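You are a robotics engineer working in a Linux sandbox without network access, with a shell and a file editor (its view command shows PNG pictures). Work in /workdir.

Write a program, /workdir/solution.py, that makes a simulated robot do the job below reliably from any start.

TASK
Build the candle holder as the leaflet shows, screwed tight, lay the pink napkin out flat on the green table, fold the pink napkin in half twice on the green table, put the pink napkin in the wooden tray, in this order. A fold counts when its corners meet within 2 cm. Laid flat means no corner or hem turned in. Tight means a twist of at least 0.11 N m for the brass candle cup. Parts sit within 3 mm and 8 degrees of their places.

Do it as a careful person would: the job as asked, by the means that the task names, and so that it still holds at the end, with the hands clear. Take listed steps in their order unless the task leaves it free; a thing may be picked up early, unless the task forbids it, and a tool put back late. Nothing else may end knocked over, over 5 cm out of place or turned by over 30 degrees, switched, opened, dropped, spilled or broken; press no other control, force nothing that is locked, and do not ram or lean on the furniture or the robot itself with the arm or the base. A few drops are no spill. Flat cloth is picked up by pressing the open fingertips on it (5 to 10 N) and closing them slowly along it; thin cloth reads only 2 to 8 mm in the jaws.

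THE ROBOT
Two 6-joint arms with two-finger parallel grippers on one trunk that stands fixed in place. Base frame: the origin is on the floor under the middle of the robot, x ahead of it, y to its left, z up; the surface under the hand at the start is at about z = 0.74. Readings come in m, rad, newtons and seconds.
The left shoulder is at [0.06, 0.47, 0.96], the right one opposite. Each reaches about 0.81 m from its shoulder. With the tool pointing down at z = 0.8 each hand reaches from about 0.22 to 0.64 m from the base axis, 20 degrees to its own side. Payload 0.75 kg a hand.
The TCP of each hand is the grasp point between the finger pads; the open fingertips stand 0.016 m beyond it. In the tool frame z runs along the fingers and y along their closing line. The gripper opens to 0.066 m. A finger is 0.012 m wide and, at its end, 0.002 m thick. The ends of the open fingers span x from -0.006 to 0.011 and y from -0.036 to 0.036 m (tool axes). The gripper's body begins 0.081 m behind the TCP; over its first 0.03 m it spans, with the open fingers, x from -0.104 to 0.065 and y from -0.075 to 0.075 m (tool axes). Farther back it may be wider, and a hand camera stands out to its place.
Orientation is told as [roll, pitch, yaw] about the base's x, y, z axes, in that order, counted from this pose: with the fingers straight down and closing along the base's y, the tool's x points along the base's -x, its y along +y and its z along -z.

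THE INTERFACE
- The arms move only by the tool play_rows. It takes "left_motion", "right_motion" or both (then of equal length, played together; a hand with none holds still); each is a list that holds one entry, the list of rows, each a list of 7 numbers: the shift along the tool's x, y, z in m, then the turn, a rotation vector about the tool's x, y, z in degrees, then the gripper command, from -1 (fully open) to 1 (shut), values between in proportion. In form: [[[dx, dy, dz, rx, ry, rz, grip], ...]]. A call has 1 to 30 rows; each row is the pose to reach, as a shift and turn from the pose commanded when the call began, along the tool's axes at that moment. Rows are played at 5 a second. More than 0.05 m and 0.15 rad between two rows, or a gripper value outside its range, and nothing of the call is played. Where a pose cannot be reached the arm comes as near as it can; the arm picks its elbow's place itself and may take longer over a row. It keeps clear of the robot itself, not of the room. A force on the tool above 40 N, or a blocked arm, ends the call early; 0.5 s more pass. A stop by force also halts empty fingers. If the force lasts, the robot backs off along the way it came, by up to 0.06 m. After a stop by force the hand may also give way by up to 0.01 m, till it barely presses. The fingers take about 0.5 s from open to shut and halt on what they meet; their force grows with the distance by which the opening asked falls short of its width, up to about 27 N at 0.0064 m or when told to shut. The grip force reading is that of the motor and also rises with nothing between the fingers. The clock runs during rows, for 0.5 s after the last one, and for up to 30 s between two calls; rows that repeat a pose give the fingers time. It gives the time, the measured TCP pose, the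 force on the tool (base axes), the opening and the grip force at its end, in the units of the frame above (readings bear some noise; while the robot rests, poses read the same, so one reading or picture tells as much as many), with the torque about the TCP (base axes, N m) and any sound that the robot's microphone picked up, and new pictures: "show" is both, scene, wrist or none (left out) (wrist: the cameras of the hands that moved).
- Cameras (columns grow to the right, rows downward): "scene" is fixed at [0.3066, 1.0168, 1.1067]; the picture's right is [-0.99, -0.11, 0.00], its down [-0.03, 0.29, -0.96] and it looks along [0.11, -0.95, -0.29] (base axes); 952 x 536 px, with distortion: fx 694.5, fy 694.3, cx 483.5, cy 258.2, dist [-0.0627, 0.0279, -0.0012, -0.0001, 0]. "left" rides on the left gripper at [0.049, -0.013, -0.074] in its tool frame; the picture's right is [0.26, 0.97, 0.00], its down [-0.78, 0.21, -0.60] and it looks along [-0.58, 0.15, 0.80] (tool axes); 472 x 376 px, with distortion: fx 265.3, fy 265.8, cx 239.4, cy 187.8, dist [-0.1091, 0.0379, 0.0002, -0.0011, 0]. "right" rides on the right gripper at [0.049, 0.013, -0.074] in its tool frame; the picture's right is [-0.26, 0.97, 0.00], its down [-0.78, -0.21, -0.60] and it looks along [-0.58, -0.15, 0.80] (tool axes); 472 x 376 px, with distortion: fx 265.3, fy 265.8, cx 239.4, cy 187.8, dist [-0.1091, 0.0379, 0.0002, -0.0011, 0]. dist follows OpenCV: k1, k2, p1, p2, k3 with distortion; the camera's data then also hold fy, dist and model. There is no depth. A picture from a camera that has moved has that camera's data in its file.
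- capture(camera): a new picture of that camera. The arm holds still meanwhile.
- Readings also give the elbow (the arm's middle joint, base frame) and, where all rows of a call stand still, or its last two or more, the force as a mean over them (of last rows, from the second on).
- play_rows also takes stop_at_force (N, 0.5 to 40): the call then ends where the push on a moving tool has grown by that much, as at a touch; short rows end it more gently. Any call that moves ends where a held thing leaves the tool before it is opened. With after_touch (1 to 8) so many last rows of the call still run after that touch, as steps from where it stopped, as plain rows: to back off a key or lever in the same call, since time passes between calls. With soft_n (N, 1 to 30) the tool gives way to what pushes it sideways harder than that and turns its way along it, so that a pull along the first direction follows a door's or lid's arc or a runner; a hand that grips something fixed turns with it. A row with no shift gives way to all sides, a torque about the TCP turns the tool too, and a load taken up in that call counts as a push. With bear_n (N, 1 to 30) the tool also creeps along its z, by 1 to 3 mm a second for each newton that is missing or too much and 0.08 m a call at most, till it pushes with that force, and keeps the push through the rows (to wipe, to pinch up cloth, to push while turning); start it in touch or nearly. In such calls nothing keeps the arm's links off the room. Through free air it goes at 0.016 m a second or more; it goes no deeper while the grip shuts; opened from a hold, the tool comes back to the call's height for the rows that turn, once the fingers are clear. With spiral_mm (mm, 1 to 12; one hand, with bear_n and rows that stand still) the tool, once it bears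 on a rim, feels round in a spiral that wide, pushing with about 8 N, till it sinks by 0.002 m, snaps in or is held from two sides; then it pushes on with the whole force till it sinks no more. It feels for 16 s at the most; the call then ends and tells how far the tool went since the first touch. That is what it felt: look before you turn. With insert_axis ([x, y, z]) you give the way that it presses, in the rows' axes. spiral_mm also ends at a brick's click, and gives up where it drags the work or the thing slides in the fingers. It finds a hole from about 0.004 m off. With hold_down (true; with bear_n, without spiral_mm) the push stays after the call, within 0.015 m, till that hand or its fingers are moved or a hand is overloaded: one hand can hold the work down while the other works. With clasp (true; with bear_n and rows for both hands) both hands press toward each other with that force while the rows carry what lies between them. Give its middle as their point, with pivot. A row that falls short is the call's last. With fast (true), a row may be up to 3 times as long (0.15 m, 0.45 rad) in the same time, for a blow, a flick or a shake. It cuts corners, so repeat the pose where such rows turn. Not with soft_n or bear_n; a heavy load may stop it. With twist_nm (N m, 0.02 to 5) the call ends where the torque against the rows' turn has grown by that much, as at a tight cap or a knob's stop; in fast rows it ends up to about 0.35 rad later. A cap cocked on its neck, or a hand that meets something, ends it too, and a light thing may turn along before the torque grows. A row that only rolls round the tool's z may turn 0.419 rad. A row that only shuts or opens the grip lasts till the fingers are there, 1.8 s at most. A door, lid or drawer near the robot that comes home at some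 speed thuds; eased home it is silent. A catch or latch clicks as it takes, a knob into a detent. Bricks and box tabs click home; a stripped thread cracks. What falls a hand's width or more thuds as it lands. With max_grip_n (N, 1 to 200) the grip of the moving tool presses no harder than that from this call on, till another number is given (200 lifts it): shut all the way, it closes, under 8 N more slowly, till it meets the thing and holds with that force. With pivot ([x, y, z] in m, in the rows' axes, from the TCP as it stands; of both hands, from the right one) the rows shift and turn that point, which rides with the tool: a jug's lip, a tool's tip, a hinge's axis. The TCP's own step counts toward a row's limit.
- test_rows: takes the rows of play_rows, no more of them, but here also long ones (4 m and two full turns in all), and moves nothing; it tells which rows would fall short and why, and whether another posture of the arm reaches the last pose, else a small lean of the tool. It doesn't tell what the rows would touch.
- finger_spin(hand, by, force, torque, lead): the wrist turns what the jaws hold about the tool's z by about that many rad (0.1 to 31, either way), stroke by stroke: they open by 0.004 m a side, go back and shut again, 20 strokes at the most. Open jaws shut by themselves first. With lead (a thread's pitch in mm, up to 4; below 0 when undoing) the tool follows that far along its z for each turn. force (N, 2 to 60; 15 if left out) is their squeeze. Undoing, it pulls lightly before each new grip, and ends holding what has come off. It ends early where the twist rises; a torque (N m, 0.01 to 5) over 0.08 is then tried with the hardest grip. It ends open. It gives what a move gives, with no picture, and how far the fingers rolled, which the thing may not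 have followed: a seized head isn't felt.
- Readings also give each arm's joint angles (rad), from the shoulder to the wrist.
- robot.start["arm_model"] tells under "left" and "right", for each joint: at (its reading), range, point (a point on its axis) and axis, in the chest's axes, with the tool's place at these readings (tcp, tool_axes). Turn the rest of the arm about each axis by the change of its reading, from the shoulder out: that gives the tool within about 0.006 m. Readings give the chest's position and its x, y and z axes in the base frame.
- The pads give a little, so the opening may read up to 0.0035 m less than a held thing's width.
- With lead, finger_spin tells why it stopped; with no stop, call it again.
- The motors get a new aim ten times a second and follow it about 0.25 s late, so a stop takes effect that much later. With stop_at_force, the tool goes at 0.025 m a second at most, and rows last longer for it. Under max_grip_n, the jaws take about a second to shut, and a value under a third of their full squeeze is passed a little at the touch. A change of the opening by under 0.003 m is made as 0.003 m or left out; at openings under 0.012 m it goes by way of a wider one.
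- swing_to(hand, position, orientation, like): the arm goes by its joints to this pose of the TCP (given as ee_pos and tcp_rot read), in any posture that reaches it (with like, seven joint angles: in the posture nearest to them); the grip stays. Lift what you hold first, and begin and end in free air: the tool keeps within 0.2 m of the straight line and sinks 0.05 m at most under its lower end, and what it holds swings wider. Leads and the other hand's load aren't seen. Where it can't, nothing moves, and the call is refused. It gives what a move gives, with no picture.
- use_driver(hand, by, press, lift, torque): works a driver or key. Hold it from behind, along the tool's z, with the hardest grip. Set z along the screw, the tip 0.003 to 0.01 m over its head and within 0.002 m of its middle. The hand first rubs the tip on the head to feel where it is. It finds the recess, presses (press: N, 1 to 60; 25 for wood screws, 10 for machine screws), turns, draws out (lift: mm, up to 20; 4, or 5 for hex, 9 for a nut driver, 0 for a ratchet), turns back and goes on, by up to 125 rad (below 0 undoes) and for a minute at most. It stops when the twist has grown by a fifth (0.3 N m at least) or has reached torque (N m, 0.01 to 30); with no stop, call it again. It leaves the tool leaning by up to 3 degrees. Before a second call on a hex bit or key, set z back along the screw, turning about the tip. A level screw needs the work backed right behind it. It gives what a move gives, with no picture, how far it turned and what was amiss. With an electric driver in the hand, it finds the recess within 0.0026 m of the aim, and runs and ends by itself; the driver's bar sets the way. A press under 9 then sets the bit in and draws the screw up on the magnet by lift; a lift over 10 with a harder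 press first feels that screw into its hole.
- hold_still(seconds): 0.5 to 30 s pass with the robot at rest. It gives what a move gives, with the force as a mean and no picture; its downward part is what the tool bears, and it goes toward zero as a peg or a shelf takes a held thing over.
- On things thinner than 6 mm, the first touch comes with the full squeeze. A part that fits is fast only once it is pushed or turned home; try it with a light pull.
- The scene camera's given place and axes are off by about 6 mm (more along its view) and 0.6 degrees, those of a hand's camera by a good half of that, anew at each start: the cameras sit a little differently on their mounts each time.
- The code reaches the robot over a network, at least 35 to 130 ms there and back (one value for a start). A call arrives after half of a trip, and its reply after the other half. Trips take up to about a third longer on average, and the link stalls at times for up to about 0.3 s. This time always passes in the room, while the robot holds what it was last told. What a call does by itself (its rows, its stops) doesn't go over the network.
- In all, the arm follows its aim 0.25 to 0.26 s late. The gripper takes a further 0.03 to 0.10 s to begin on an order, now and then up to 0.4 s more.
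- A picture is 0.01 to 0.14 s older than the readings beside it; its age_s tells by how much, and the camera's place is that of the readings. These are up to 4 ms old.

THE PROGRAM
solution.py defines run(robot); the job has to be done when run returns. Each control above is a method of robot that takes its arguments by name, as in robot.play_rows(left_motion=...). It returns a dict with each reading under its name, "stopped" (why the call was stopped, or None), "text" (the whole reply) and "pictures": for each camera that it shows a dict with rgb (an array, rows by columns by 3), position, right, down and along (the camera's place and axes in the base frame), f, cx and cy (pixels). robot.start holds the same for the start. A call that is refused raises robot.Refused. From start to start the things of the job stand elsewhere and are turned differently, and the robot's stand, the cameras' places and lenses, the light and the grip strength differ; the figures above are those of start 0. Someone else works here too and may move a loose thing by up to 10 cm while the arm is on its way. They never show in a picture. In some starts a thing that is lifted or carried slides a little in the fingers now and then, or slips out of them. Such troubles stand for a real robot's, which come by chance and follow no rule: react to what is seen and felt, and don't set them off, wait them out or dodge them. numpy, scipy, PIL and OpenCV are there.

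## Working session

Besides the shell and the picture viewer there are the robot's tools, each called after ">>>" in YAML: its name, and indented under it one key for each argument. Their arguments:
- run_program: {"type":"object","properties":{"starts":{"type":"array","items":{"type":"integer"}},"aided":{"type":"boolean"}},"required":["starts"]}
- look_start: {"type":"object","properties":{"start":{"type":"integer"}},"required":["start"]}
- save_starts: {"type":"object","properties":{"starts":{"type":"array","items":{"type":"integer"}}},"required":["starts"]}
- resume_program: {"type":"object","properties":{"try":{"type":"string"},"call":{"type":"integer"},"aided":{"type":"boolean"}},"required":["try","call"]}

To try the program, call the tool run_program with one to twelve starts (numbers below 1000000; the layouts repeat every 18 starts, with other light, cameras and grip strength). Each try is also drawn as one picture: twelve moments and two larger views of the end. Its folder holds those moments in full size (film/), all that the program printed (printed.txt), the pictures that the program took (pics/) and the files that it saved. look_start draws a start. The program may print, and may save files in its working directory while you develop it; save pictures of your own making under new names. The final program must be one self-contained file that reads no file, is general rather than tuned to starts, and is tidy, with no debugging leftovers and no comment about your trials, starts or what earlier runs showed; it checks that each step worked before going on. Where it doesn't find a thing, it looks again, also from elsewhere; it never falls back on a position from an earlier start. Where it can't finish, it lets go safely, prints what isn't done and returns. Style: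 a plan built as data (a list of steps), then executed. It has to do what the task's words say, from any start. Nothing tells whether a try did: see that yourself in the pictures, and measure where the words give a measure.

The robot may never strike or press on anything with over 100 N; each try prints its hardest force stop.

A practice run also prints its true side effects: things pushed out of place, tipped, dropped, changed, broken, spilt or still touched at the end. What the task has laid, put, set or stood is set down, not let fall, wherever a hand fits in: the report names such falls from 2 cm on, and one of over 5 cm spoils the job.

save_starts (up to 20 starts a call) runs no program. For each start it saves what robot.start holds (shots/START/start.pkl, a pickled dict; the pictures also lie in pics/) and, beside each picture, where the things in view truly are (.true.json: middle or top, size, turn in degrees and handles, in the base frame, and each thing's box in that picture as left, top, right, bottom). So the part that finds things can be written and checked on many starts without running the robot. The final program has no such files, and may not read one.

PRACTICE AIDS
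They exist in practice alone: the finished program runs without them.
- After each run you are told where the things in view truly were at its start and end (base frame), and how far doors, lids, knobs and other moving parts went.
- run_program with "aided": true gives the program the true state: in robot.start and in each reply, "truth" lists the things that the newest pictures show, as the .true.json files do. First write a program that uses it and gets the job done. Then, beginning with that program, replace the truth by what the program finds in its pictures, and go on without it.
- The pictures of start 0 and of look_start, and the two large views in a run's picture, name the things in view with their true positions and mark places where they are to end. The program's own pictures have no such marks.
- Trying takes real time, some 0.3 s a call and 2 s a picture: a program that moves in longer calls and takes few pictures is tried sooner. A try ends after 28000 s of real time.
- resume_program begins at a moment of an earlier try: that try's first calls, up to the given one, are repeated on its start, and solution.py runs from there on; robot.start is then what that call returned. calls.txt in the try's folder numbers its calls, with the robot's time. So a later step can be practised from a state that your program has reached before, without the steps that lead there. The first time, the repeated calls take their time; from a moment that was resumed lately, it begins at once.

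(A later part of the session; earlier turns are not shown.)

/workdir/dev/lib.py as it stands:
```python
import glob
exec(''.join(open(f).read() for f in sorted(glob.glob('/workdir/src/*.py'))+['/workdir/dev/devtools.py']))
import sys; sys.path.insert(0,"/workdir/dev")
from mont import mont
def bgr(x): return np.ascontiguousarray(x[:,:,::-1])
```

```bash
cd /workdir; for s in 4 22 40 58 11 29 47 65 15 33 51 69; do echo "== $s"; grep -E '^LOOK|^W (STEP (fold|raise|put)|ridge|AGAIN|NOT|carry)' runs/040_start$s/dev.txt | tail -12 | cut -c1-260; done
```

```text
== 4
LOOK 64 rt 233 area 0.984 [310. 319. 314. 312.] [440. 447.] [319. 329.] [3. 4. 1. 5.] True 0.96 0.751 [[555, 224, 11], [569, -96, 1], [242, -107, 1], [241, 216, 3]]
W STEP fold the napkin in half
LOOK 81 rt 342 area 0.5 [160. 315. 151. 301.] [348. 341.] [166. 331.] [10.  5.  1.  6.] True 0.51 0.754 [[442, 248, 9], [502, -69, 2], [500, -74, 1], [446, 244, 1]]
W STEP raise the second crease
W ridge 0.066 6 0.015 [0.3904 0.0776] 0.18
LOOK 95 rt 393 area 0.479 [154. 291. 157. 302.] [333. 336.] [170. 315.] [5. 1. 1. 9.] True 0.49 0.762 [[431, 243, 9], [498, -67, 2], [496, -71, 1], [436, 239, 1]]
W STEP fold the napkin in half again
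LOOK 114 rt 538 area 0.289 [159. 154. 161. 167.] [241. 211.] [207. 185.] [ 1.  3. 47.  0.] True 0.29 0.77 [[530, 51, 1], [545, 41, 1], [516, -90, 16], [480, -33, 1]]
W NOT FOLDED
W STEP put the napkin in the tray
W carry kind 0 -2.92 -2.6
LOOK 139 rt 712 area 0.217 [106. 136. 163. 121.] [164. 203.] [184. 152.] [34. 23. 41. 52.] True 0.22 0.787 [[561, -262, 6], [578, -220, 6], [602, -275, 8], [523, -266, 6]]
== 22
LOOK 42 rt 196 area 0.981 [308. 316. 309. 309.] [435. 444.] [318. 329.] [2. 7. 3. 8.] True 0.96 0.75 [[563, 214, 10], [565, -100, 1], [243, -104, 2], [249, 216, 1]]
W STEP fold the napkin in half
LOOK 59 rt 313 area 0.49 [156. 309. 147. 308.] [344. 344.] [161. 324.] [5. 6. 1. 9.] True 0.5 0.758 [[455, 234, 10], [511, -81, 3], [507, -86, 1], [455, 232, 1]]
W STEP raise the second crease
W ridge 0 5 0.015 [0.4031 0.0647] 0.2
LOOK 71 rt 349 area 0.471 [157. 293. 151. 291.] [330. 330.] [175. 304.] [6. 4. 2. 9.] True 0.48 0.765 [[457, 225, 10], [512, -71, 3], [508, -75, 1], [458, 222, 1]]
W STEP fold the napkin in half again
LOOK 90 rt 498 area 0.291 [176. 151. 173. 160.] [230. 237.] [183. 172.] [18.  6.  9.  2.] True 0.29 0.761 [[265, 96, 11], [307, 102, 1], [296, 93, 1], [260, 97, 1]]
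W NOT FOLDED
W STEP put the napkin in the tray
W carry kind 1 5.53 5.26
LOOK 116 rt 698 area 0.27 [180. 153. 155. 146.] [222. 226.] [183. 164.] [16.  5.  4.  6.] True 0.26 0.771 [[454, -180, 14], [491, -185, 6], [483, -189, 7], [455, -176, 6]]
== 40
LOOK 42 rt 185 area 0.905 [277. 318. 310. 302.] [422. 431.] [315. 324.] [ 8.  6.  2. 28.] True 0.89 0.772 [[517, 225, 5], [560, -81, 1], [237, -106, 1], [244, 215, 1]]
LOOK 54 rt 220 area 0.995 [309. 315. 314. 317.] [443. 446.] [319. 329.] [ 3.  5.  0. 13.] True 0.98 0.75 [[540, 231, 10], [566, -89, 1], [239, -107, 1], [226, 212, 1]]
W STEP fold the napkin in half
LOOK 71 rt 333 area 0.504 [158. 320. 155. 308.] [354. 348.] [167. 332.] [6. 4. 1. 7.] True 0.5 0.756 [[441, 231, 12], [498, -84, 2], [497, -82, 1], [445, 231, 1]]
W STEP raise the second crease
W ridge 0.066 4 0.019 [0.3902 0.0651] 0.17
LOOK 85 rt 383 area 0.471 [157. 285. 156. 293.] [333. 324.] [182. 303.] [2. 2. 2. 5.] True 0.46 0.772 [[441, 219, 12], [488, -81, 1], [487, -80, 1], [444, 218, 1]]
W STEP fold the napkin in half again
LOOK 104 rt 543 area 0.302 [147. 174. 168. 147.] [211. 237.] [203. 182.] [ 2. 21.  3.  4.] True 0.29 0.775 [[303, 96, 7], [318, 106, 1], [295, 37, 1], [277, 19, 1]]
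W NOT FOLDED
W STEP put the napkin in the tray
W AGAIN the folded napkin is out of reach
== 58
LOOK 42 rt 217 area 0.987 [309. 319. 311. 311.] [438. 446.] [318. 330.] [ 0.  6.  2. 11.] True 0.98 0.751 [[558, 212, 11], [563, -102, 1], [238, -109, 1], [242, 213, 1]]
W STEP fold the napkin in half
LOOK 59 rt 318 area 0.488 [152. 309. 153. 308.] [340. 347.] [159. 331.] [2. 5. 0. 9.] True 0.49 0.761 [[439, 255, 10], [499, -60, 3], [495, -63, 1], [440, 253, 1]]
W STEP raise the second crease
W ridge 0.04 8 0.015 [0.3852 0.0848] 0.17
LOOK 73 rt 363 area 0.464 [152. 287. 155. 294.] [325. 332.] [172. 307.] [ 2.  4.  1. 10.] True 0.47 0.767 [[442, 245, 10], [500, -52, 2], [496, -55, 1], [443, 243, 1]]
W STEP fold the napkin in half again
LOOK 92 rt 531 area 0.32 [183. 164. 153. 155.] [208. 251.] [230. 190.] [35.  3.  6.  5.] True 0.32 0.767 [[283, 65, 6], [334, 108, 1], [273, 49, 1], [248, 8, 1]]
W NOT FOLDED
W STEP put the napkin in the tray
W carry kind 2 5.86 5.27
LOOK 117 rt 761 area 0.233 [152. 144. 142. 148.] [208. 206.] [169. 167.] [11.  5. 20.  6.] True 0.22 0.789 [[503, -203, 10], [521, -228, 5], [439, -215, 6], [449, -225, 8]]
== 11
LOOK 54 rt 231 area 1.011 [317. 315. 318. 313.] [441. 452.] [325. 329.] [9. 4. 0. 9.] True 0.99 0.745 [[553, 166, 1], [581, -155, 1], [256, -184, 1], [231, 139, 1]]
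W STEP fold the napkin in half
LOOK 71 rt 344 area 0.511 [154. 321. 158. 305.] [352. 347.] [164. 333.] [ 3.  6.  4. 12.] True 0.51 0.754 [[456, 234, 2], [511, -82, 4], [509, -82, 1], [453, 233, 1]]
W STEP raise the second crease
W ridge 0.066 6 0.015 [0.3996 0.0664] 0.17
LOOK 85 rt 396 area 0.483 [162. 292. 157. 285.] [329. 330.] [175. 303.] [5. 4. 3. 2.] True 0.48 0.759 [[458, 224, 2], [512, -70, 4], [510, -70, 1], [455, 223, 1]]
W STEP fold the napkin in half again
LOOK 104 rt 595 area 0.291 [164. 156. 150. 134.] [198. 227.] [203. 185.] [30. 19. 17.  2.] True 0.29 0.768 [[307, 109, 1], [283, 83, 1], [255, -18, 1], [256, 32, 1]]
W NOT FOLDED
W STEP put the napkin in the tray
W carry kind 1 5.55 4.0
LOOK 130 rt 758 area 0.262 [165. 141. 145. 158.] [218. 212.] [180. 191.] [23.  0.  1.  9.] True 0.26 0.778 [[484, -304, 7], [472, -287, 6], [378, -246, 6], [416, -252, 6]]
== 29
LOOK 110 rt 629 area 0.991 [315. 317. 314. 305.] [435. 449.] [337. 321.] [3. 5. 3. 8.] True 0.99 0.748 [[580, 160, 1], [577, -152, 1], [252, -166, 1], [254, 160, 1]]
W STEP fold the napkin in half
LOOK 127 rt 745 area 0.496 [168. 311. 147. 303.] [353. 336.] [169. 330.] [5. 1. 6. 5.] True 0.51 0.756 [[460, 236, 2], [511, -78, 3], [504, -92, 1], [458, 231, 1]]
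W STEP raise the second crease
W ridge 0 5 0.015 [0.3988 0.0604] 0.15
LOOK 139 rt 785 area 0.471 [158. 294. 149. 293.] [338. 324.] [172. 306.] [1. 1. 5. 2.] True 0.47 0.766 [[459, 224, 1], [515, -63, 3], [508, -77, 1], [457, 219, 1]]
W STEP fold the napkin in half again
LOOK 158 rt 948 area 0.292 [179. 152. 181. 125.] [218. 235.] [188. 177.] [ 3.  6. 20. 25.] True 0.3 0.764 [[532, 66, 1], [547, 79, 1], [572, 39, 2], [535, 57, 1]]
W NOT FOLDED
W STEP put the napkin in the tray
W carry kind 0 -2.83 -2.29
LOOK 183 rt 1161 area 0.206 [148. 120. 157. 108.] [171. 208.] [177. 145.] [30. 21. 32. 27.] True 0.21 0.794 [[407, -305, 6], [475, -296, 6], [504, -306, 8], [464, -294, 6]]
== 47
LOOK 78 rt 289 area 0.958 [312. 294. 314. 311.] [432. 438.] [320. 324.] [ 3. 10.  0.  4.] True 0.96 0.754 [[559, 158, 2], [573, -160, 2], [256, -160, 1], [240, 135, 1]]
LOOK 90 rt 319 area 0.994 [314. 309. 314. 314.] [441. 443.] [322. 328.] [3. 8. 0. 5.] True 0.99 0.751 [[562, 161, 2], [573, -160, 2], [249, -170, 1], [240, 147, 1]]
W STEP fold the napkin in half
LOOK 107 rt 450 area 0.494 [157. 304. 154. 305.] [339. 344.] [162. 323.] [6. 5. 3. 4.] True 0.52 0.753 [[457, 236, 2], [516, -81, 7], [510, -85, 7], [458, 230, 1]]
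W STEP raise the second crease
W ridge 0.066 4 0.019 [0.4016 0.0584] 0.18
LOOK 121 rt 507 area 0.461 [158. 289. 154. 283.] [329. 323.] [169. 298.] [1. 4. 0. 6.] True 0.47 0.767 [[461, 221, 1], [515, -70, 7], [509, -73, 7], [462, 215, 1]]
W STEP fold the napkin in half again
LOOK 140 rt 659 area 0.331 [176. 170. 183. 147.] [223. 254.] [224. 187.] [ 8. 12.  4.  1.] True 0.33 0.768 [[278, 99, 1], [331, 109, 1], [287, 35, 0], [241, 22, 5]]
W NOT FOLDED
W STEP put the napkin in the tray
W AGAIN the folded napkin is out of reach
== 65
LOOK 54 rt 233 area 0.991 [317. 308. 309. 301.] [440. 433.] [323. 326.] [ 4. 11.  1. 16.] True 0.98 0.76 [[534, 141, 0], [585, -156, 1], [267, -189, 4], [230, 127, 5]]
W STEP fold the napkin in half
LOOK 71 rt 361 area 0.492 [158. 295. 152. 302.] [331. 341.] [162. 322.] [11.  2.  3.  6.] True 0.51 0.753 [[456, 237, 1], [514, -77, 4], [508, -84, 5], [455, 238, 1]]
W STEP raise the second crease
W ridge 0.04 8 0.015 [0.4003 0.0616] 0.19
LOOK 85 rt 409 area 0.471 [158. 296. 156. 287.] [335. 327.] [171. 306.] [0. 3. 1. 7.] True 0.48 0.762 [[456, 225, 1], [515, -70, 4], [509, -76, 5], [455, 226, 1]]
W STEP fold the napkin in half again
LOOK 104 rt 574 area 0.279 [153. 136. 174. 152.] [219. 216.] [186. 181.] [31. 44.  4.  2.] True 0.28 0.765 [[317, 136, 1], [324, 115, 1], [279, 78, 1], [322, 114, 0]]
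W NOT FOLDED
W STEP put the napkin in the tray
W carry kind 1 5.42 3.99
LOOK 131 rt 734 area 0.271 [172. 143. 156. 149.] [221. 219.] [177. 183.] [ 2.  0.  2. 36.] True 0.28 0.772 [[486, -279, 9], [483, -278, 6], [435, -244, 6], [482, -274, 6]]
== 15
LOOK 48 rt 311 area 0.519 [260. 226. 174. 250.] [289. 347.] [287. 271.] [  0.   8.   1. 140.] True 0.51 0.795 [[321, 71, 1], [568, 103, 13], [438, -94, 1], [277, -76, 10]]
LOOK 69 rt 463 area 0.852 [310. 220. 295. 285.] [422. 359.] [321. 311.] [ 9.  4.  7. 19.] True 0.85 0.77 [[293, 147, 10], [600, 138, 1], [623, -121, 1], [413, -105, 1]]
LOOK 91 rt 642 area 0.845 [298. 272. 276. 290.] [426. 375.] [323. 307.] [13.  2. 16. 15.] True 0.84 0.767 [[294, 174, 4], [599, 145, 1], [589, -150, 4], [348, -86, 1]]
LOOK 103 rt 682 area 0.905 [312. 271. 286. 305.] [408. 421.] [318. 320.] [ 4.  4. 10. 10.] True 0.89 0.757 [[295, 148, 3], [614, 167, 1], [595, -144, 2], [333, -106, 1]]
LOOK 113 rt 714 area 0.949 [313. 280. 307. 310.] [443. 412.] [320. 329.] [12.  1.  9.  5.] True 0.95 0.756 [[292, 166, 5], [614, 166, 1], [619, -147, 1], [334, -103, 1]]
LOOK 125 rt 753 area 0.95 [314. 281. 307. 311.] [427. 430.] [321. 329.] [5. 1. 6. 8.] True 0.93 0.756 [[293, 148, 3], [615, 168, 1], [614, -149, 2], [329, -123, 1]]
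LOOK 137 rt 788 area 0.962 [313. 285. 310. 311.] [443. 419.] [321. 325.] [7. 6. 7. 3.] True 0.95 0.755 [[292, 164, 6], [614, 166, 1], [621, -147, 1], [332, -113, 1]]
LOOK 158 rt 915 area 0.986 [318. 285. 315. 295.] [444. 413.] [327. 329.] [7. 6. 5. 9.] True 0.96 0.756 [[297, 176, 4], [604, 152, 0], [623, -142, 2], [331, -102, 1]]
W AGAIN the fingers have not got the napkin
LOOK 172 rt 986 area 0.947 [313. 255. 315. 302.] [436. 402.] [323. 322.] [ 9.  5.  6. 13.] True 0.93 0.758 [[290, 152, 3], [596, 154, 0], [620, -148, 2], [329, -94, 1]]
LOOK 193 rt 1127 area 0.831 [301. 238. 296. 279.] [413. 374.] [325. 294.] [ 7.  3.  1. 15.] True 0.83 0.766 [[256, 69, 3], [564, 112, 1], [610, -162, 1], [349, -124, 1]]
LOOK 205 rt 1169 area 0.823 [312. 255. 289. 294.] [400. 412.] [318. 309.] [ 5.  7.  0. 13.] True 0.83 0.766 [[293, 113, 3], [595, 146, 0], [609, -150, 1], [344, -115, 1]]
== 33
LOOK 189 rt 848 area 0.986 [313. 312. 312. 315.] [441. 444.] [321. 323.] [2. 8. 4. 4.] True 0.98 0.751 [[283, 178, 1], [607, 176, 2], [601, -147, 1], [276, -142, 1]]
W STEP fold the napkin in half
LOOK 206 rt 933 area 0.513 [163. 317. 156. 304.] [348. 350.] [166. 335.] [ 8.  1. 11.  5.] True 0.51 0.754 [[464, 218, 2], [471, 206, 4], [477, -119, 3], [499, -101, 11]]
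W STEP raise the second crease
W ridge 0.066 6 0.015 [0.402  0.0413] 0.09
LOOK 220 rt 983 area 0.472 [161. 293. 155. 275.] [329. 321.] [169. 313.] [9. 1. 2. 9.] True 0.47 0.761 [[467, 204, 2], [474, 193, 4], [479, -108, 2], [502, -91, 11]]
W STEP fold the napkin in half again
LOOK 239 rt 1112 area 0.301 [183. 131. 177. 152.] [232. 224.] [193. 182.] [23. 25.  5.  7.] True 0.3 0.763 [[267, 125, 3], [307, 141, 3], [311, 118, 1], [302, 122, 1]]
W NOT FOLDED
W STEP put the napkin in the tray
W carry kind 1 5.5 5.54
LOOK 265 rt 1290 area 0.269 [193. 140. 143. 140.] [215. 219.] [197. 169.] [21.  6. 13. 10.] True 0.26 0.781 [[441, -206, 8], [494, -208, 12], [484, -195, 6], [477, -194, 6]]
== 51
LOOK 46 rt 205 area 0.628 [260. 205. 212. 282.] [336. 335.] [288. 287.] [11. 22.  8. 41.] True 0.63 0.787 [[362, 150, 1], [585, 139, 1], [409, -98, 1], [264, 43, 0]]
LOOK 70 rt 343 area 0.792 [289. 240. 261. 314.] [405. 370.] [310. 319.] [24. 17. 54.  1.] True 0.79 0.78 [[335, 115, 1], [629, 185, 1], [654, -136, 1], [432, -104, 0]]
LOOK 91 rt 483 area 0.73 [279. 298. 216. 284.] [394. 367.] [284. 306.] [ 2. 13.  3.  2.] True 0.73 0.772 [[307, 162, 8], [593, 118, 1], [524, -169, 1], [341, -121, 0]]
LOOK 112 rt 614 area 0.824 [298. 295. 249. 287.] [406. 391.] [310. 303.] [22. 18.  2.  3.] True 0.81 0.763 [[324, 181, 5], [631, 175, 1], [617, -115, 1], [357, -109, 3]]
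LOOK 133 rt 728 area 0.878 [314. 281. 301. 275.] [421. 408.] [323. 289.] [ 3. 10.  2.  2.] True 0.88 0.759 [[293, 161, 4], [617, 136, 1], [589, -123, 1], [307, -127, 8]]
LOOK 145 rt 763 area 0.841 [310. 281. 304. 268.] [396. 426.] [337. 286.] [3. 3. 6. 5.] True 0.85 0.759 [[295, 151, 4], [617, 152, 1], [587, -105, 1], [308, -136, 10]]
LOOK 157 rt 795 area 0.824 [306. 277. 306. 278.] [427. 399.] [332. 284.] [2. 0. 6. 2.] True 0.83 0.752 [[301, 162, 6], [615, 132, 1], [601, -128, 1], [313, -123, 10]]
LOOK 178 rt 914 area 0.872 [314. 276. 312. 281.] [423. 415.] [327. 290.] [1. 2. 5. 1.] True 0.87 0.755 [[292, 166, 8], [615, 162, 2], [611, -97, 1], [313, -117, 9]]
LOOK 200 rt 1050 area 0.878 [316. 281. 302. 274.] [422. 409.] [323. 303.] [7. 7. 3. 2.] True 0.89 0.766 [[294, 164, 4], [621, 152, 2], [610, -100, 1], [328, -143, 14]]
LOOK 212 rt 1086 area 0.855 [313. 286. 304. 277.] [405. 430.] [337. 294.] [6. 1. 3. 9.] True 0.86 0.757 [[295, 151, 4], [618, 170, 1], [614, -84, 1], [328, -147, 17]]
LOOK 224 rt 1123 area 0.84 [310. 280. 307. 278.] [428. 404.] [326. 291.] [4. 3. 2. 1.] True 0.85 0.756 [[297, 163, 6], [617, 156, 2], [623, -101, 1], [331, -133, 16]]
LOOK 245 rt 1249 area 0.884 [313. 283. 299. 293.] [423. 417.] [325. 299.] [3. 1. 4. 3.] True 0.89 0.769 [[294, 174, 7], [619, 169, 2], [605, -129, 2], [321, -122, 17]]
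== 69
LOOK 88 rt 561 area 0.994 [306. 314. 312. 311.] [443. 436.] [321. 326.] [5. 5. 4. 6.] True 0.99 0.755 [[290, 169, 1], [609, 157, 15], [612, -155, 1], [292, -153, 11]]
W STEP fold the napkin in half
LOOK 105 rt 684 area 0.512 [161. 315. 156. 311.] [352. 348.] [167. 332.] [1. 7. 4. 0.] True 0.51 0.755 [[454, 221, 1], [450, 212, 14], [496, -97, 4], [492, -103, 1]]
W STEP raise the second crease
W ridge 0.04 8 0.015 [0.3975 0.0498] 0.14
LOOK 119 rt 731 area 0.483 [157. 297. 155. 291.] [337. 329.] [168. 309.] [6. 8. 2. 3.] True 0.48 0.76 [[457, 210, 1], [453, 201, 16], [498, -89, 4], [493, -95, 1]]
W STEP fold the napkin in half again
LOOK 138 rt 847 area 0.281 [160. 160. 176. 158.] [227. 235.] [183. 166.] [ 9.  3. 10.  0.] True 0.29 0.759 [[256, 93, -2], [267, 88, 14], [305, 102, 1], [288, 85, 1]]
W NOT FOLDED
W STEP put the napkin in the tray
W carry kind 1 5.6 5.54
LOOK 164 rt 1015 area 0.274 [181. 157. 165. 132.] [228. 222.] [184. 183.] [20.  3.  3.  1.] True 0.28 0.774 [[448, -201, 6], [459, -208, 16], [502, -189, 7], [476, -214, 6]]
```

```bash
cd /workdir; cat dev/p5.py dev/p6.py dev/p8.py dev/p4.py dev/w.sh; cat src/60_napkin_seeing.py
```

```text
"""montage of crops: run:n ..."""
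exec(open('/workdir/dev/lib.py').read())
cols=int(sys.argv[2]); half=int(sys.argv[3]); ims=[]; names=[]
for a in sys.argv[4:]:
    s,n=a.split(':'); im=cv2.imread(f'runs/{sys.argv[1]}_start{s}/nap{int(n):03d}.png')
    m=(im[...,0]==255)&(im[...,1]==120); ys,xs=np.nonzero(m); cy,cx=(ys.min()+ys.max())//2,(xs.min()+xs.max())//2
    im=cv2.copyMakeBorder(im,300,300,300,300,0); ims.append(im[cy+300-half:cy+300+half,cx+300-half:cx+300+half]); names.append(a)
cv2.imwrite('v/a.png',mont(ims,cols,min(1.0,1400/cols/2/half),names))
"""scene pictures before a look: run:n ..."""
exec(open('/workdir/dev/lib.py').read())
ims=[]; names=[]
for a in sys.argv[3:]:
    s,n=a.split(':'); L,b,V=logged_views(f'runs/{sys.argv[1]}_start{s}'); load_cal(b,s,V)
    for v in [v for v in V if v.cam=='scene' and v.n<int(n)][-int(sys.argv[2]):]:
        T=v.truth['pink napkin']; x,y=v.project(np.array(T['centre'])+[0,0,0.03]).astype(int); im=cv2.resize(bgr(v.rgb)[y-70:y+70,x-90:x+90],None,fx=2,fy=2,interpolation=cv2.INTER_CUBIC)
        ims.append(im); names.append(f'{s}:{v.n}'); b.take(L[v.n-1][2])
        print(s,v.n,[[round(x*1000) for x in (c[0],c[1],c[2]-TABLE_Z)] for c in T['own_corners']],[((a.tip-at((0,0)))*1000).round().astype(int).tolist() for a in b.arms],[a.rot[:,2].round(1).tolist() for a in b.arms])
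cv2.imwrite('v/a.png',mont(ims,4,1,names))
"""raw pictures: run s:n ..."""
exec(open('/workdir/dev/lib.py').read())
ims=[]; names=[]; C={}
for a in sys.argv[3:]:
    s,n=a.split(':')
    if s not in C: C={s:logged_views(f'runs/{sys.argv[1]}_start{s}')[2]}
    v=[v for v in C[s] if v.n>=int(n) and v.arm][0]; ims.append(bgr(v.rgb)); names.append(f'{s}:{v.n}')
cv2.imwrite('v/a.png',mont(ims,int(sys.argv[2]),0.75,names))
"""fold results from the logs"""
import sys,glob,re,numpy as np
for d in sorted(glob.glob(f'/workdir/runs/{sys.argv[1]}_start*')):
    L=[l for l in open(d+'/dev.txt').read().split('\n') if l.startswith(('LOOK','W fold','W carry kind','W STEP','W pinch'))]; last=None; pend=None; step=''
    for l in L:
        if l.startswith('W STEP'): step=l[7:]
        elif l.startswith('W pinch'): pin=l[l.index(']')+2:]
        elif l.startswith('LOOK'):
            m=re.search(r'(True|False) ([\d.]+) ([\d.]+) (\[\[.*)',l)
            if not m: continue
            cur=(int(l.split()[1]),float(m[2]),np.array(eval(m[4]),float),' '.join(l[l.index('area')+5:m.start()].replace('.]',']').replace('. ',' ').split()))
            if pend:
                c=cur[2]; D=np.linalg.norm(c[:,None]-c,axis=-1); b=last[2]
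                if pend=='F1': print(d[-2:].replace('t',''),last[0],'flat',last[1],np.linalg.norm(b-np.roll(b,1,0),axis=1).round().astype(int),b[:,2].astype(int),'F1',np.sort(D[np.triu_indices(4,1)])[:2].round(),cur[3])
                else: print('    ',pend,cur[0],D[np.triu_indices(4,1)].round().astype(int),c[:,2].astype(int),cur[3],pin)
                pend=None
            last=cur
        elif l.startswith('W fold'): pend='F2' if 'again' in step else 'F1'
        else: pend='C'+l.split()[3]
#!/bin/bash
# usage: w.sh RUN_startS [pattern] [exclude]
grep -hE "${2:-^W |spiral|finger_spin|stopped|sound}" /workdir/runs/$1/dev.txt | grep -vE "${3:-zzzz}" | sed 's/np.float64//g; s/  */ /g; s/\b0\.0/.0/g; s/the commanded pose is now the measured one//; s/the left tool went since the first touch/went/' | cut -c1-${W:-230}
# --------------------------------------------------------------------------------------------
# Seeing the napkin
# --------------------------------------------------------------------------------------------

SIDE = 0.32             # of the napkin
CHECK = 0.04            # the spacing of its white lines


class Corner:
    """A corner of the napkin's outline, with the directions of its two sides: the second lies left of the first."""

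    def __init__(self, xy, first, second, index):
        self.xy, self.first, self.second, self.index = xy, first, second, index
        self.score = 0.0


class Napkin:
    """The napkin as it lies, from views of the hands' cameras."""

    def __init__(self, views, centre, half=0.3):
        self.map = top = Map(views, centre, half)
        pink = grown(grown(top.anywhere(is_pink), -2), 9)
        mask = grown(grown(pink & is_cloth(top.tint), 3), -3)
        mask = grown(grown(mask, -2), 2)
        if mask.sum() < 3000:
            raise Again("the napkin is not in view")
        self.rim = top.outline(mask)
        self.mask = np.zeros(mask.shape, np.uint8)
        cv2.fillPoly(self.mask, [np.round((self.rim - top.origin)[:, ::-1] / top.step).astype(np.int32)], 1)
        self.area = self.mask.sum() * top.step ** 2
        self.centre = top.xy[self.mask > 0].mean(0)
        self.whole = top.read(grown(top.known, -3), self.rim).mean() > 0.99
        self.corners = self.find_corners()
        self.quad = self.find_quad()
        self.middle, self.angle, self.sizes = fit_rectangle(self.rim)

    def bend(self, steps):
        """How far the rim turns to the left at each of its places, over this many steps to either side."""
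        ahead, behind = np.roll(self.rim, -steps, 0) - self.rim, self.rim - np.roll(self.rim, steps, 0)
        return wrap(np.arctan2(ahead[:, 1], ahead[:, 0]) - np.arctan2(behind[:, 1], behind[:, 0]))

    def find_quad(self):
        """The four places on the rim that span most: near left, near right, far right and far left."""
        quad = self.rim[(self.rim @ [[-1, -1, 1, 1], [1, -1, -1, 1]]).argmax(0)]
        for k in list(range(4)) * 3:
            quad[k] = self.rim[(self.rim @ across(quad[k - 1] - quad[k - 3])).argmax()]
        return np.roll(quad, -int((quad @ [-1, 1]).argmax()), 0)

    def hems(self, way):
        """Pairs of steps along the rim that may be the ends of a hem facing this way, the likeliest first."""
        count = len(self.rim)
        worth = 0.5 * np.clip(self.bend(28), 0, 1.5)
        for corner in self.corners:
            worth[corner.index] += 0.1 + corner.score
        ends = np.union1d(np.arange(0, count, 14), [corner.index for corner in self.corners]).astype(int)
        first, last = (grid.ravel() for grid in np.meshgrid(ends, ends))
        length, chord = (last - first) % count * self.map.step, self.rim[last] - self.rim[first]
        facing = unit(chord) @ across(way)
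        score = worth[first] + worth[last] + 2 * facing - 0.5 * ((length - 0.3) / 0.07) ** 2
        order = np.argsort(-score)
        order = order[((length > 0.18) & (length < 0.42) & (facing > 0.3))[order]]
        return list(zip(first[order], first[order] + (last - first)[order] % count))

    def spot(self, step):
        """A place just inside the rim at this step along it, and the rim's direction there."""
        before, here, after = self.rim[(step + np.array([-18, 0, 18])) % len(self.rim)]
        return here + 0.01 * across(unit(after - before)), unit(after - before)

    @property
    def sides(self):
        return np.linalg.norm(self.quad - np.roll(self.quad, 1, 0), axis=1)

    @property
    def diagonals(self):
        return np.linalg.norm(self.quad[:2] - self.quad[2:], axis=1)

    @property
    def missing(self):
        """How far short the outline stays of each place where two of its sides would meet."""
        ends = [int(np.linalg.norm(self.rim - corner, axis=1).argmin()) for corner in self.quad]
        gaps = []
        for end in ends:
            lines = []
            for way in (1, -1):
                points = self.rim[(end + way * np.arange(45, 130)) % len(self.rim)]
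                lines.append((points.mean(0), np.linalg.svd(points - points.mean(0), full_matrices=False)[2][0]))
            (a, first), (b, second) = lines
            meeting = a + first * np.linalg.lstsq(np.c_[first, -second], b - a, rcond=None)[0][0]
            gaps.append(np.linalg.norm(self.rim - meeting, axis=1).min())
        return np.array(gaps)

    def is_flat(self):
        """A corner or hem that is turned in would shorten a side or a diagonal."""
        return self.area > 0.95 * SIDE ** 2 and self.sides.min() > SIDE - 0.024 and self.diagonals.min() > 1.414 * SIDE - 0.02

    def is_folded(self, *sizes):
        """Whether it fills a rectangle of these sizes, with no layer standing out by as much as 2 cm."""
        spare = np.sort(self.sizes) - sorted(sizes)
        return np.abs(spare).max() < 0.02 and self.area > 0.86 * self.sizes.prod()

    def find_corners(self):
        """The sharp turns of the outline, scored by how much they look like a true corner lying flat."""
        rim, bend, corners = self.rim, self.bend(18), []
        peak = bend >= np.max([np.roll(bend, k) for k in range(-12, 13)], 0)
        for index in np.flatnonzero(peak & (bend > 0.7)):
            lines = []
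            for way in (1, -1):
                points = rim[(index + way * np.arange(5, 34)) % len(rim)]
                direction = np.linalg.svd(points - points.mean(0), full_matrices=False)[2][0]
                lines.append((points.mean(0), direction * np.sign(direction @ (points[-1] - points[0]))))
            (a, first), (b, second) = lines
            xy = rim[index]
            if across(first) @ second > 0.6:
                xy = a + first * np.linalg.solve(np.c_[first, -second], b - a)[0]
            corner = Corner(xy if norm(xy - rim[index]) < 0.01 else rim[index], first, second, index)
            corner.score = self.likeness(corner) * math.exp(-(first @ second / 0.4) ** 2)
            corners.append(corner)
        return sorted(corners, key=lambda corner: -corner.score)

    def likeness(self, corner):
        """How well the white lines near a corner run along both of its sides, as they do at a hem."""
        steps = np.arange(0.002, 0.056, 0.002)
        u, v = np.meshgrid(steps, steps, indexing="ij")
        places = corner.xy + u[..., None] * corner.first + v[..., None] * corner.second
        best = 0.0
        for tint, seen in zip(self.map.tints, self.map.seen):
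            white = -np.clip(self.map.read(tint[..., 0], places), 0.15, 0.55)
            if self.map.read(seen, places).mean() < 0.97 or white.std() < 1e-4:
                continue
            lines = [np.exp(-(((steps - shift + CHECK / 2) % CHECK - CHECK / 2) / 0.0035) ** 2)
                     for shift in np.arange(-0.002, 0.008, 0.002)]
            for a in lines:
                for b in lines:
                    best = max(best, np.corrcoef(np.maximum.outer(a, b).ravel(), white.ravel())[0, 1])
        return best
```

```bash
cd /workdir; python3 dev/p5.py 040 6 130 4:95 22:71 40:85 58:73 11:85 29:139 4:114 22:90 40:104 58:92 11:104 29:158 47:121 65:85 33:220 69:119 4:139 22:116 47:140 65:104 33:239 69:138 65:131 69:164; for s in 4 22 40 58 11 29 47 65 33 69; do echo "== $s"; sed -n '/W STEP raise/,$p' runs/040_start$s/dev.txt | grep -E '^W (down|slid|pinch|carried|fold)' | sed 's/array//g; s/  */ /g; s/\.,/,/g; s/\.\]/]/g' | cut -c1-200 | head -9; done
```

```text
== 4
W down [([ 2, -1, -1]), ([-2, 1, -1])] [([ 1, -1, 9]), ([-3, -2, 10])]
W slid [([ 4, 1, -1]), ([ 4, -2, -1])] [([-5, 7, 9]), ([ -7, -11, 9])]
W slid [([ 4, 1, -0]), ([ 4, -2, -1])] [([1, 2, 1]), ([7, 8, 3])]
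W slid [([ 3, 0, -0]), ([ 4, -2, -1])] [([1, 1, 0]), ([5, 2, 4])]
W fold (([0.3884, 0.0758]), -1.375561984652005) (([0.4275, 0.02 ]), -0.45) 0.13 [[0.3, 0.3, 0.3, 0.3, 0.3, 0.3, 0.3], [-0.3, -0.3, -0.3, -0.3, -0.3, -0.3, -0.3]]
W pinch [2, 3] [0.0018, 0.0021] [0.0018, 0.002]
W carried [0.0018, 0.002] [[571, 14, 13], [603, 13, 9], [542, -77, 9], [511, -33, 1]]
W carried [0.0018, 0.002] [[530, 51, 1], [546, 40, 1], [516, -89, 15], [481, -32, 1]]
W pinch [12] [0.0062] [0.0025]
== 22
W down [([-1, -1, -2]), ([-1, 1, -2])] [([ 3, -4, 6]), ([ 3, 3, 10])]
W slid [([ 2, 2, -2]), ([ 3, -2, -2])] [([-6, 7, 8]), ([ -8, -10, 8])]
W fold (([0.4099, 0.0656]), 1.760062108816) (([0.3675, 0.03 ]), 3.141592653589793) -0.135 [[0.1, 0.1, 0.1, 0.1, 0.1, 0.1, 0.1], [-0.4, -0.4, -0.4, -0.4, -0.4, -0.4, -0.4]]
W pinch [2, 3] [0.0025, 0.0022] [0.0025, 0.0022]
W carried [0.0025, 0.0022] [[198, 93, -8], [245, 102, 24], [240, 94, 18], [205, 95, -13]]
W carried [0.0025, 0.0022] [[265, 96, 12], [307, 102, 1], [296, 93, 1], [259, 97, 1]]
W pinch [15] [0.005] [0.0022]
W carried [0.0022] [[318, 65, 8], [360, 70, 1], [348, 63, 2], [314, 65, 1]]
W carried [0.0022] [[371, 16, 7], [415, 15, 1], [401, 11, 2], [366, 16, 1]]
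== 40
W down [([-1, -1, -1]), ([-0, 2, 0])] [([-3, 1, 9]), ([4, 4, 8])]
W slid [([ 2, 2, -1]), ([ 5, -2, 1])] [([-5, 7, 8]), ([ -7, -10, 7])]
W slid [([ 2, 1, -1]), ([ 5, -1, 0])] [([-4, 6, 8]), ([ -7, -10, 8])]
W slid [([ 3, 1, -1]), ([ 5, -0, -0])] [([ 5, -2, -2]), ([7, 4, 7])]
W fold (([0.3931, 0.0602]), 1.7163154268537044) (([0.38, 0.03]), 3.141592653589793) -0.142 [[0.1, 0.1, 0.1, 0.1, 0.1, 0.1, 0.1], [-0.4, -0.4, -0.4, -0.4, -0.4, -0.4, -0.4]]
W pinch [3, 3] [0.0101, 0.0025] [0.0099, 0.0025]
W carried [0.0023, 0.0023] [[226, 91, 14], [260, 109, 24], [249, 28, 1], [237, 19, 1]]
W carried [0.0023, 0.0023] [[304, 97, 5], [319, 106, 1], [296, 37, 1], [277, 19, 1]]
== 58
W down [([-1, 1, -1]), ([-0, 0, -1])] [([ 4, -4, 6]), ([-3, -2, 11])]
W slid [([ 2, 4, -2]), ([ 6, -4, -1])] [([-5, 8, 10]), ([ -7, -11, 10])]
W slid [([ 2, 4, -2]), ([ 6, -3, -1])] [([-2, 4, 9]), ([ 2, -2, 9])]
W slid [([ 2, 2, -2]), ([ 6, -3, -1])] [([-0, 3, 9]), ([9, 8, 4])]
W fold (([0.3948, 0.0857]), 1.7407253621941254) (([0.38, 0.03]), 3.141592653589793) -0.132 [[0.2, 0.2, 0.2, 0.2, 0.2, 0.2, 0.2], [-0.4, -0.4, -0.4, -0.4, -0.4, -0.4, -0.4]]
W pinch [3, 3] [0.0018, 0.0083] [0.0018, 0.0058]
W carried [0.0018, 0.0057] [[192, 61, 9], [264, 110, 35], [241, 55, 1], [200, 20, -5]]
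W carried [0.0018, 0.0057] [[283, 65, 6], [333, 108, 1], [273, 49, 1], [248, 8, 1]]
W pinch [11] [0.0065] [0.0023]
== 11
W down [([-1, -2, -1]), ([0, 1, 3])] [([-0, 0, 9]), ([-4, -7, 13])]
W slid [([ 3, -0, -1]), ([ 6, -1, 3])] [([-8, 7, 10]), ([ -7, -10, 11])]
W slid [([ 3, -1, -1]), ([ 6, -0, 3])] [([ 6, -4, 2]), ([ 3, 1, 12])]
W slid [([ 3, -1, -1]), ([6, 0, 3])] [([ 7, -5, 0]), ([ 5, 2, 12])]
W fold (([0.4067, 0.0654]), 1.7516466529294041) (([0.3675, 0.03 ]), 3.141592653589793) -0.135 [[0.1, 0.1, 0.1, 0.1, 0.1, 0.1, 0.1], [-0.4, -0.4, -0.4, -0.4, -0.4, -0.4, -0.4]]
W pinch [3, 4] [0.0099, 0.0027] [0.0099, 0.0027]
W carried [0.0091, 0.0027] [[216, 103, 29], [246, 83, 5], [227, -1, 1], [202, 33, -15]]
W carried [0.0023, 0.0023] [[308, 109, 1], [283, 83, 1], [256, -18, 1], [256, 31, 1]]
W pinch [16] [0.003] [0.0027]
== 29
W down [([ 1, -2, -1]), ([-2, 1, -1])] [([ 3, -3, 8]), ([-7, -8, 10])]
W slid [([ 1, 0, -1]), ([ 3, 0, -1])] [([-5, 8, 9]), ([ -6, -11, 8])]
W fold (([0.4035, 0.0613]), -1.3918687363883988) (([0.44, 0.02]), -0.45) 0.132 [[0.1, 0.1, 0.1, 0.1, 0.1, 0.1, 0.1], [-0.5, -0.5, -0.5, -0.5, -0.5, -0.5, -0.5]]
W pinch [7, 4] [0.006, 0.0108] [0.0027, 0.0105]
W carried [0.0027, 0.0105] [[596, 27, 27], [629, 34, 40], [623, 5, 2], [595, 24, 25]]
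W carried [0.0027, 0.0105] [[533, 66, 1], [547, 79, 1], [572, 39, 2], [536, 57, 1]]
W pinch [15] [0.006] [0.0024]
W carried [0.0021] [[443, 61, 76], [494, 53, 107], [517, 39, 88], [458, 65, 76]]
W carried [0.0021] [[479, -255, 50], [530, -234, 79], [556, -230, 65], [503, -238, 47]]
== 47
W down [([-1, -2, -1]), ([ 0, 0, -1])] [([ 2, -3, 7]), ([5, 5, 6])]
W slid [([ 1, 2, -0]), ([ 5, -4, -1])] [([-6, 8, 7]), ([ -8, -11, 6])]
W slid [([ 1, 2, -1]), ([ 5, -4, -1])] [([-4, 6, 7]), ([ 8, 8, -1])]
W slid [([ 1, 1, -1]), ([ 5, -3, -1])] [([-3, 6, 8]), ([4, 4, 0])]
W fold (([0.4071, 0.0619]), 1.761098244927609) (([0.38, 0.03]), 3.141592653589793) -0.129 [[0.1, 0.1, 0.1, 0.1, 0.1, 0.1, 0.1], [-0.5, -0.5, -0.5, -0.5, -0.5, -0.5, -0.5]]
W pinch [3, 3] [0.0018, 0.0024] [0.0018, 0.0024]
W carried [0.0018, 0.0024] [[225, 104, 1], [277, 107, 32], [262, 39, 1], [196, 25, 0]]
W carried [0.0018, 0.0024] [[279, 99, 1], [331, 109, 1], [287, 35, 0], [240, 22, 4]]
== 65
W down [([ 2, -3, -1]), ([-2, 2, 0])] [([-1, 0, 12]), ([-2, -3, 12])]
W slid [([ 5, -1, -1]), ([ 5, -2, -0])] [([-6, 8, 12]), ([-5, -9, 12])]
W slid [([ 5, -2, -1]), ([ 5, -2, 0])] [([ 5, -2, 2]), ([9, 8, 4])]
W slid [([ 5, -3, -1]), ([ 5, -2, 0])] [([ 7, -5, 2]), ([2, 1, 6])]
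W fold (([0.4052, 0.0644]), 1.7705442442875248) (([0.38, 0.03]), 3.141592653589793) -0.131 [[0.1, 0.1, 0.1, 0.1, 0.1, 0.1, 0.1], [-0.5, -0.5, -0.5, -0.5, -0.5, -0.5, -0.5]]
W pinch [4, 4] [0.007, 0.0022] [0.0067, 0.0022]
W carried [0.0063, 0.0022] [[257, 126, 32], [264, 111, 27], [264, 70, 1], [262, 118, 24]]
W carried [0.0061, 0.0022] [[319, 136, 3], [324, 115, 1], [279, 78, 1], [322, 114, 0]]
W pinch [18] [0.0019] [0.0019]
== 33
W down [([ 1, -1, -1]), ([-1, 0, -1])] [([-0, 1, 8]), ([-4, -4, 9])]
W slid [([ 4, 0, -1]), ([ 4, -2, -1])] [([-6, 7, 9]), ([ -7, -10, 9])]
W slid [([ 4, -0, -1]), ([ 4, -2, -1])] [([ 7, -6, -0]), ([9, 7, 2])]
W slid [([ 4, -0, -1]), ([ 4, -2, -1])] [([ 7, -5, 0]), ([5, 2, 2])]
W fold (([0.4089, 0.0408]), 1.6818147824653515) (([0.38 , 0.046]), 3.141592653589793) -0.129 [[-0.1, -0.1, -0.1, -0.1, -0.1, -0.1, -0.1], [-0.7, -0.7, -0.7, -0.7, -0.7, -0.7, -0.7]]
W pinch [2, 4] [0.0027, 0.0024] [0.0027, 0.002]
W carried [0.0027, 0.0024] [[231, 131, -8], [228, 144, 32], [250, 116, 25], [251, 125, 27]]
W carried [0.0027, 0.0024] [[267, 125, 3], [307, 141, 3], [311, 118, 1], [302, 122, 1]]
W pinch [19] [0.0085] [0.002]
== 69
W down [([-2, 3, -2]), ([-0, 1, -2])] [([ 5, -4, 10]), ([ 0, 0, 14])]
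W slid [([ 2, 7, -2]), ([ 6, -3, -1])] [([-4, 9, 13]), ([ -5, -10, 13])]
W slid [([ 2, 6, -2]), ([ 6, -3, -1])] [([-3, 6, 13]), ([6, 4, 7])]
W slid [([ 2, 6, -2]), ([ 6, -3, -1])] [([-4, 7, 14]), ([9, 6, 7])]
W fold (([0.4045, 0.0502]), 1.730494579195234) (([0.38, 0.03]), 3.141592653589793) -0.128 [[-0.0, -0.0, -0.0, -0.0, -0.0, -0.0, -0.0], [-0.6, -0.6, -0.6, -0.6, -0.6, -0.6, -0.6]]
W pinch [3, 3] [0.0026, 0.0021] [0.0022, 0.002]
W carried [0.0021, 0.0021] [[234, 104, -17], [223, 100, -8], [238, 111, 27], [237, 99, 15]]
W carried [0.0022, 0.0021] [[256, 92, -2], [267, 89, 13], [305, 102, 1], [289, 85, 1]]
W pinch [19] [0.0071] [0.0026]
```

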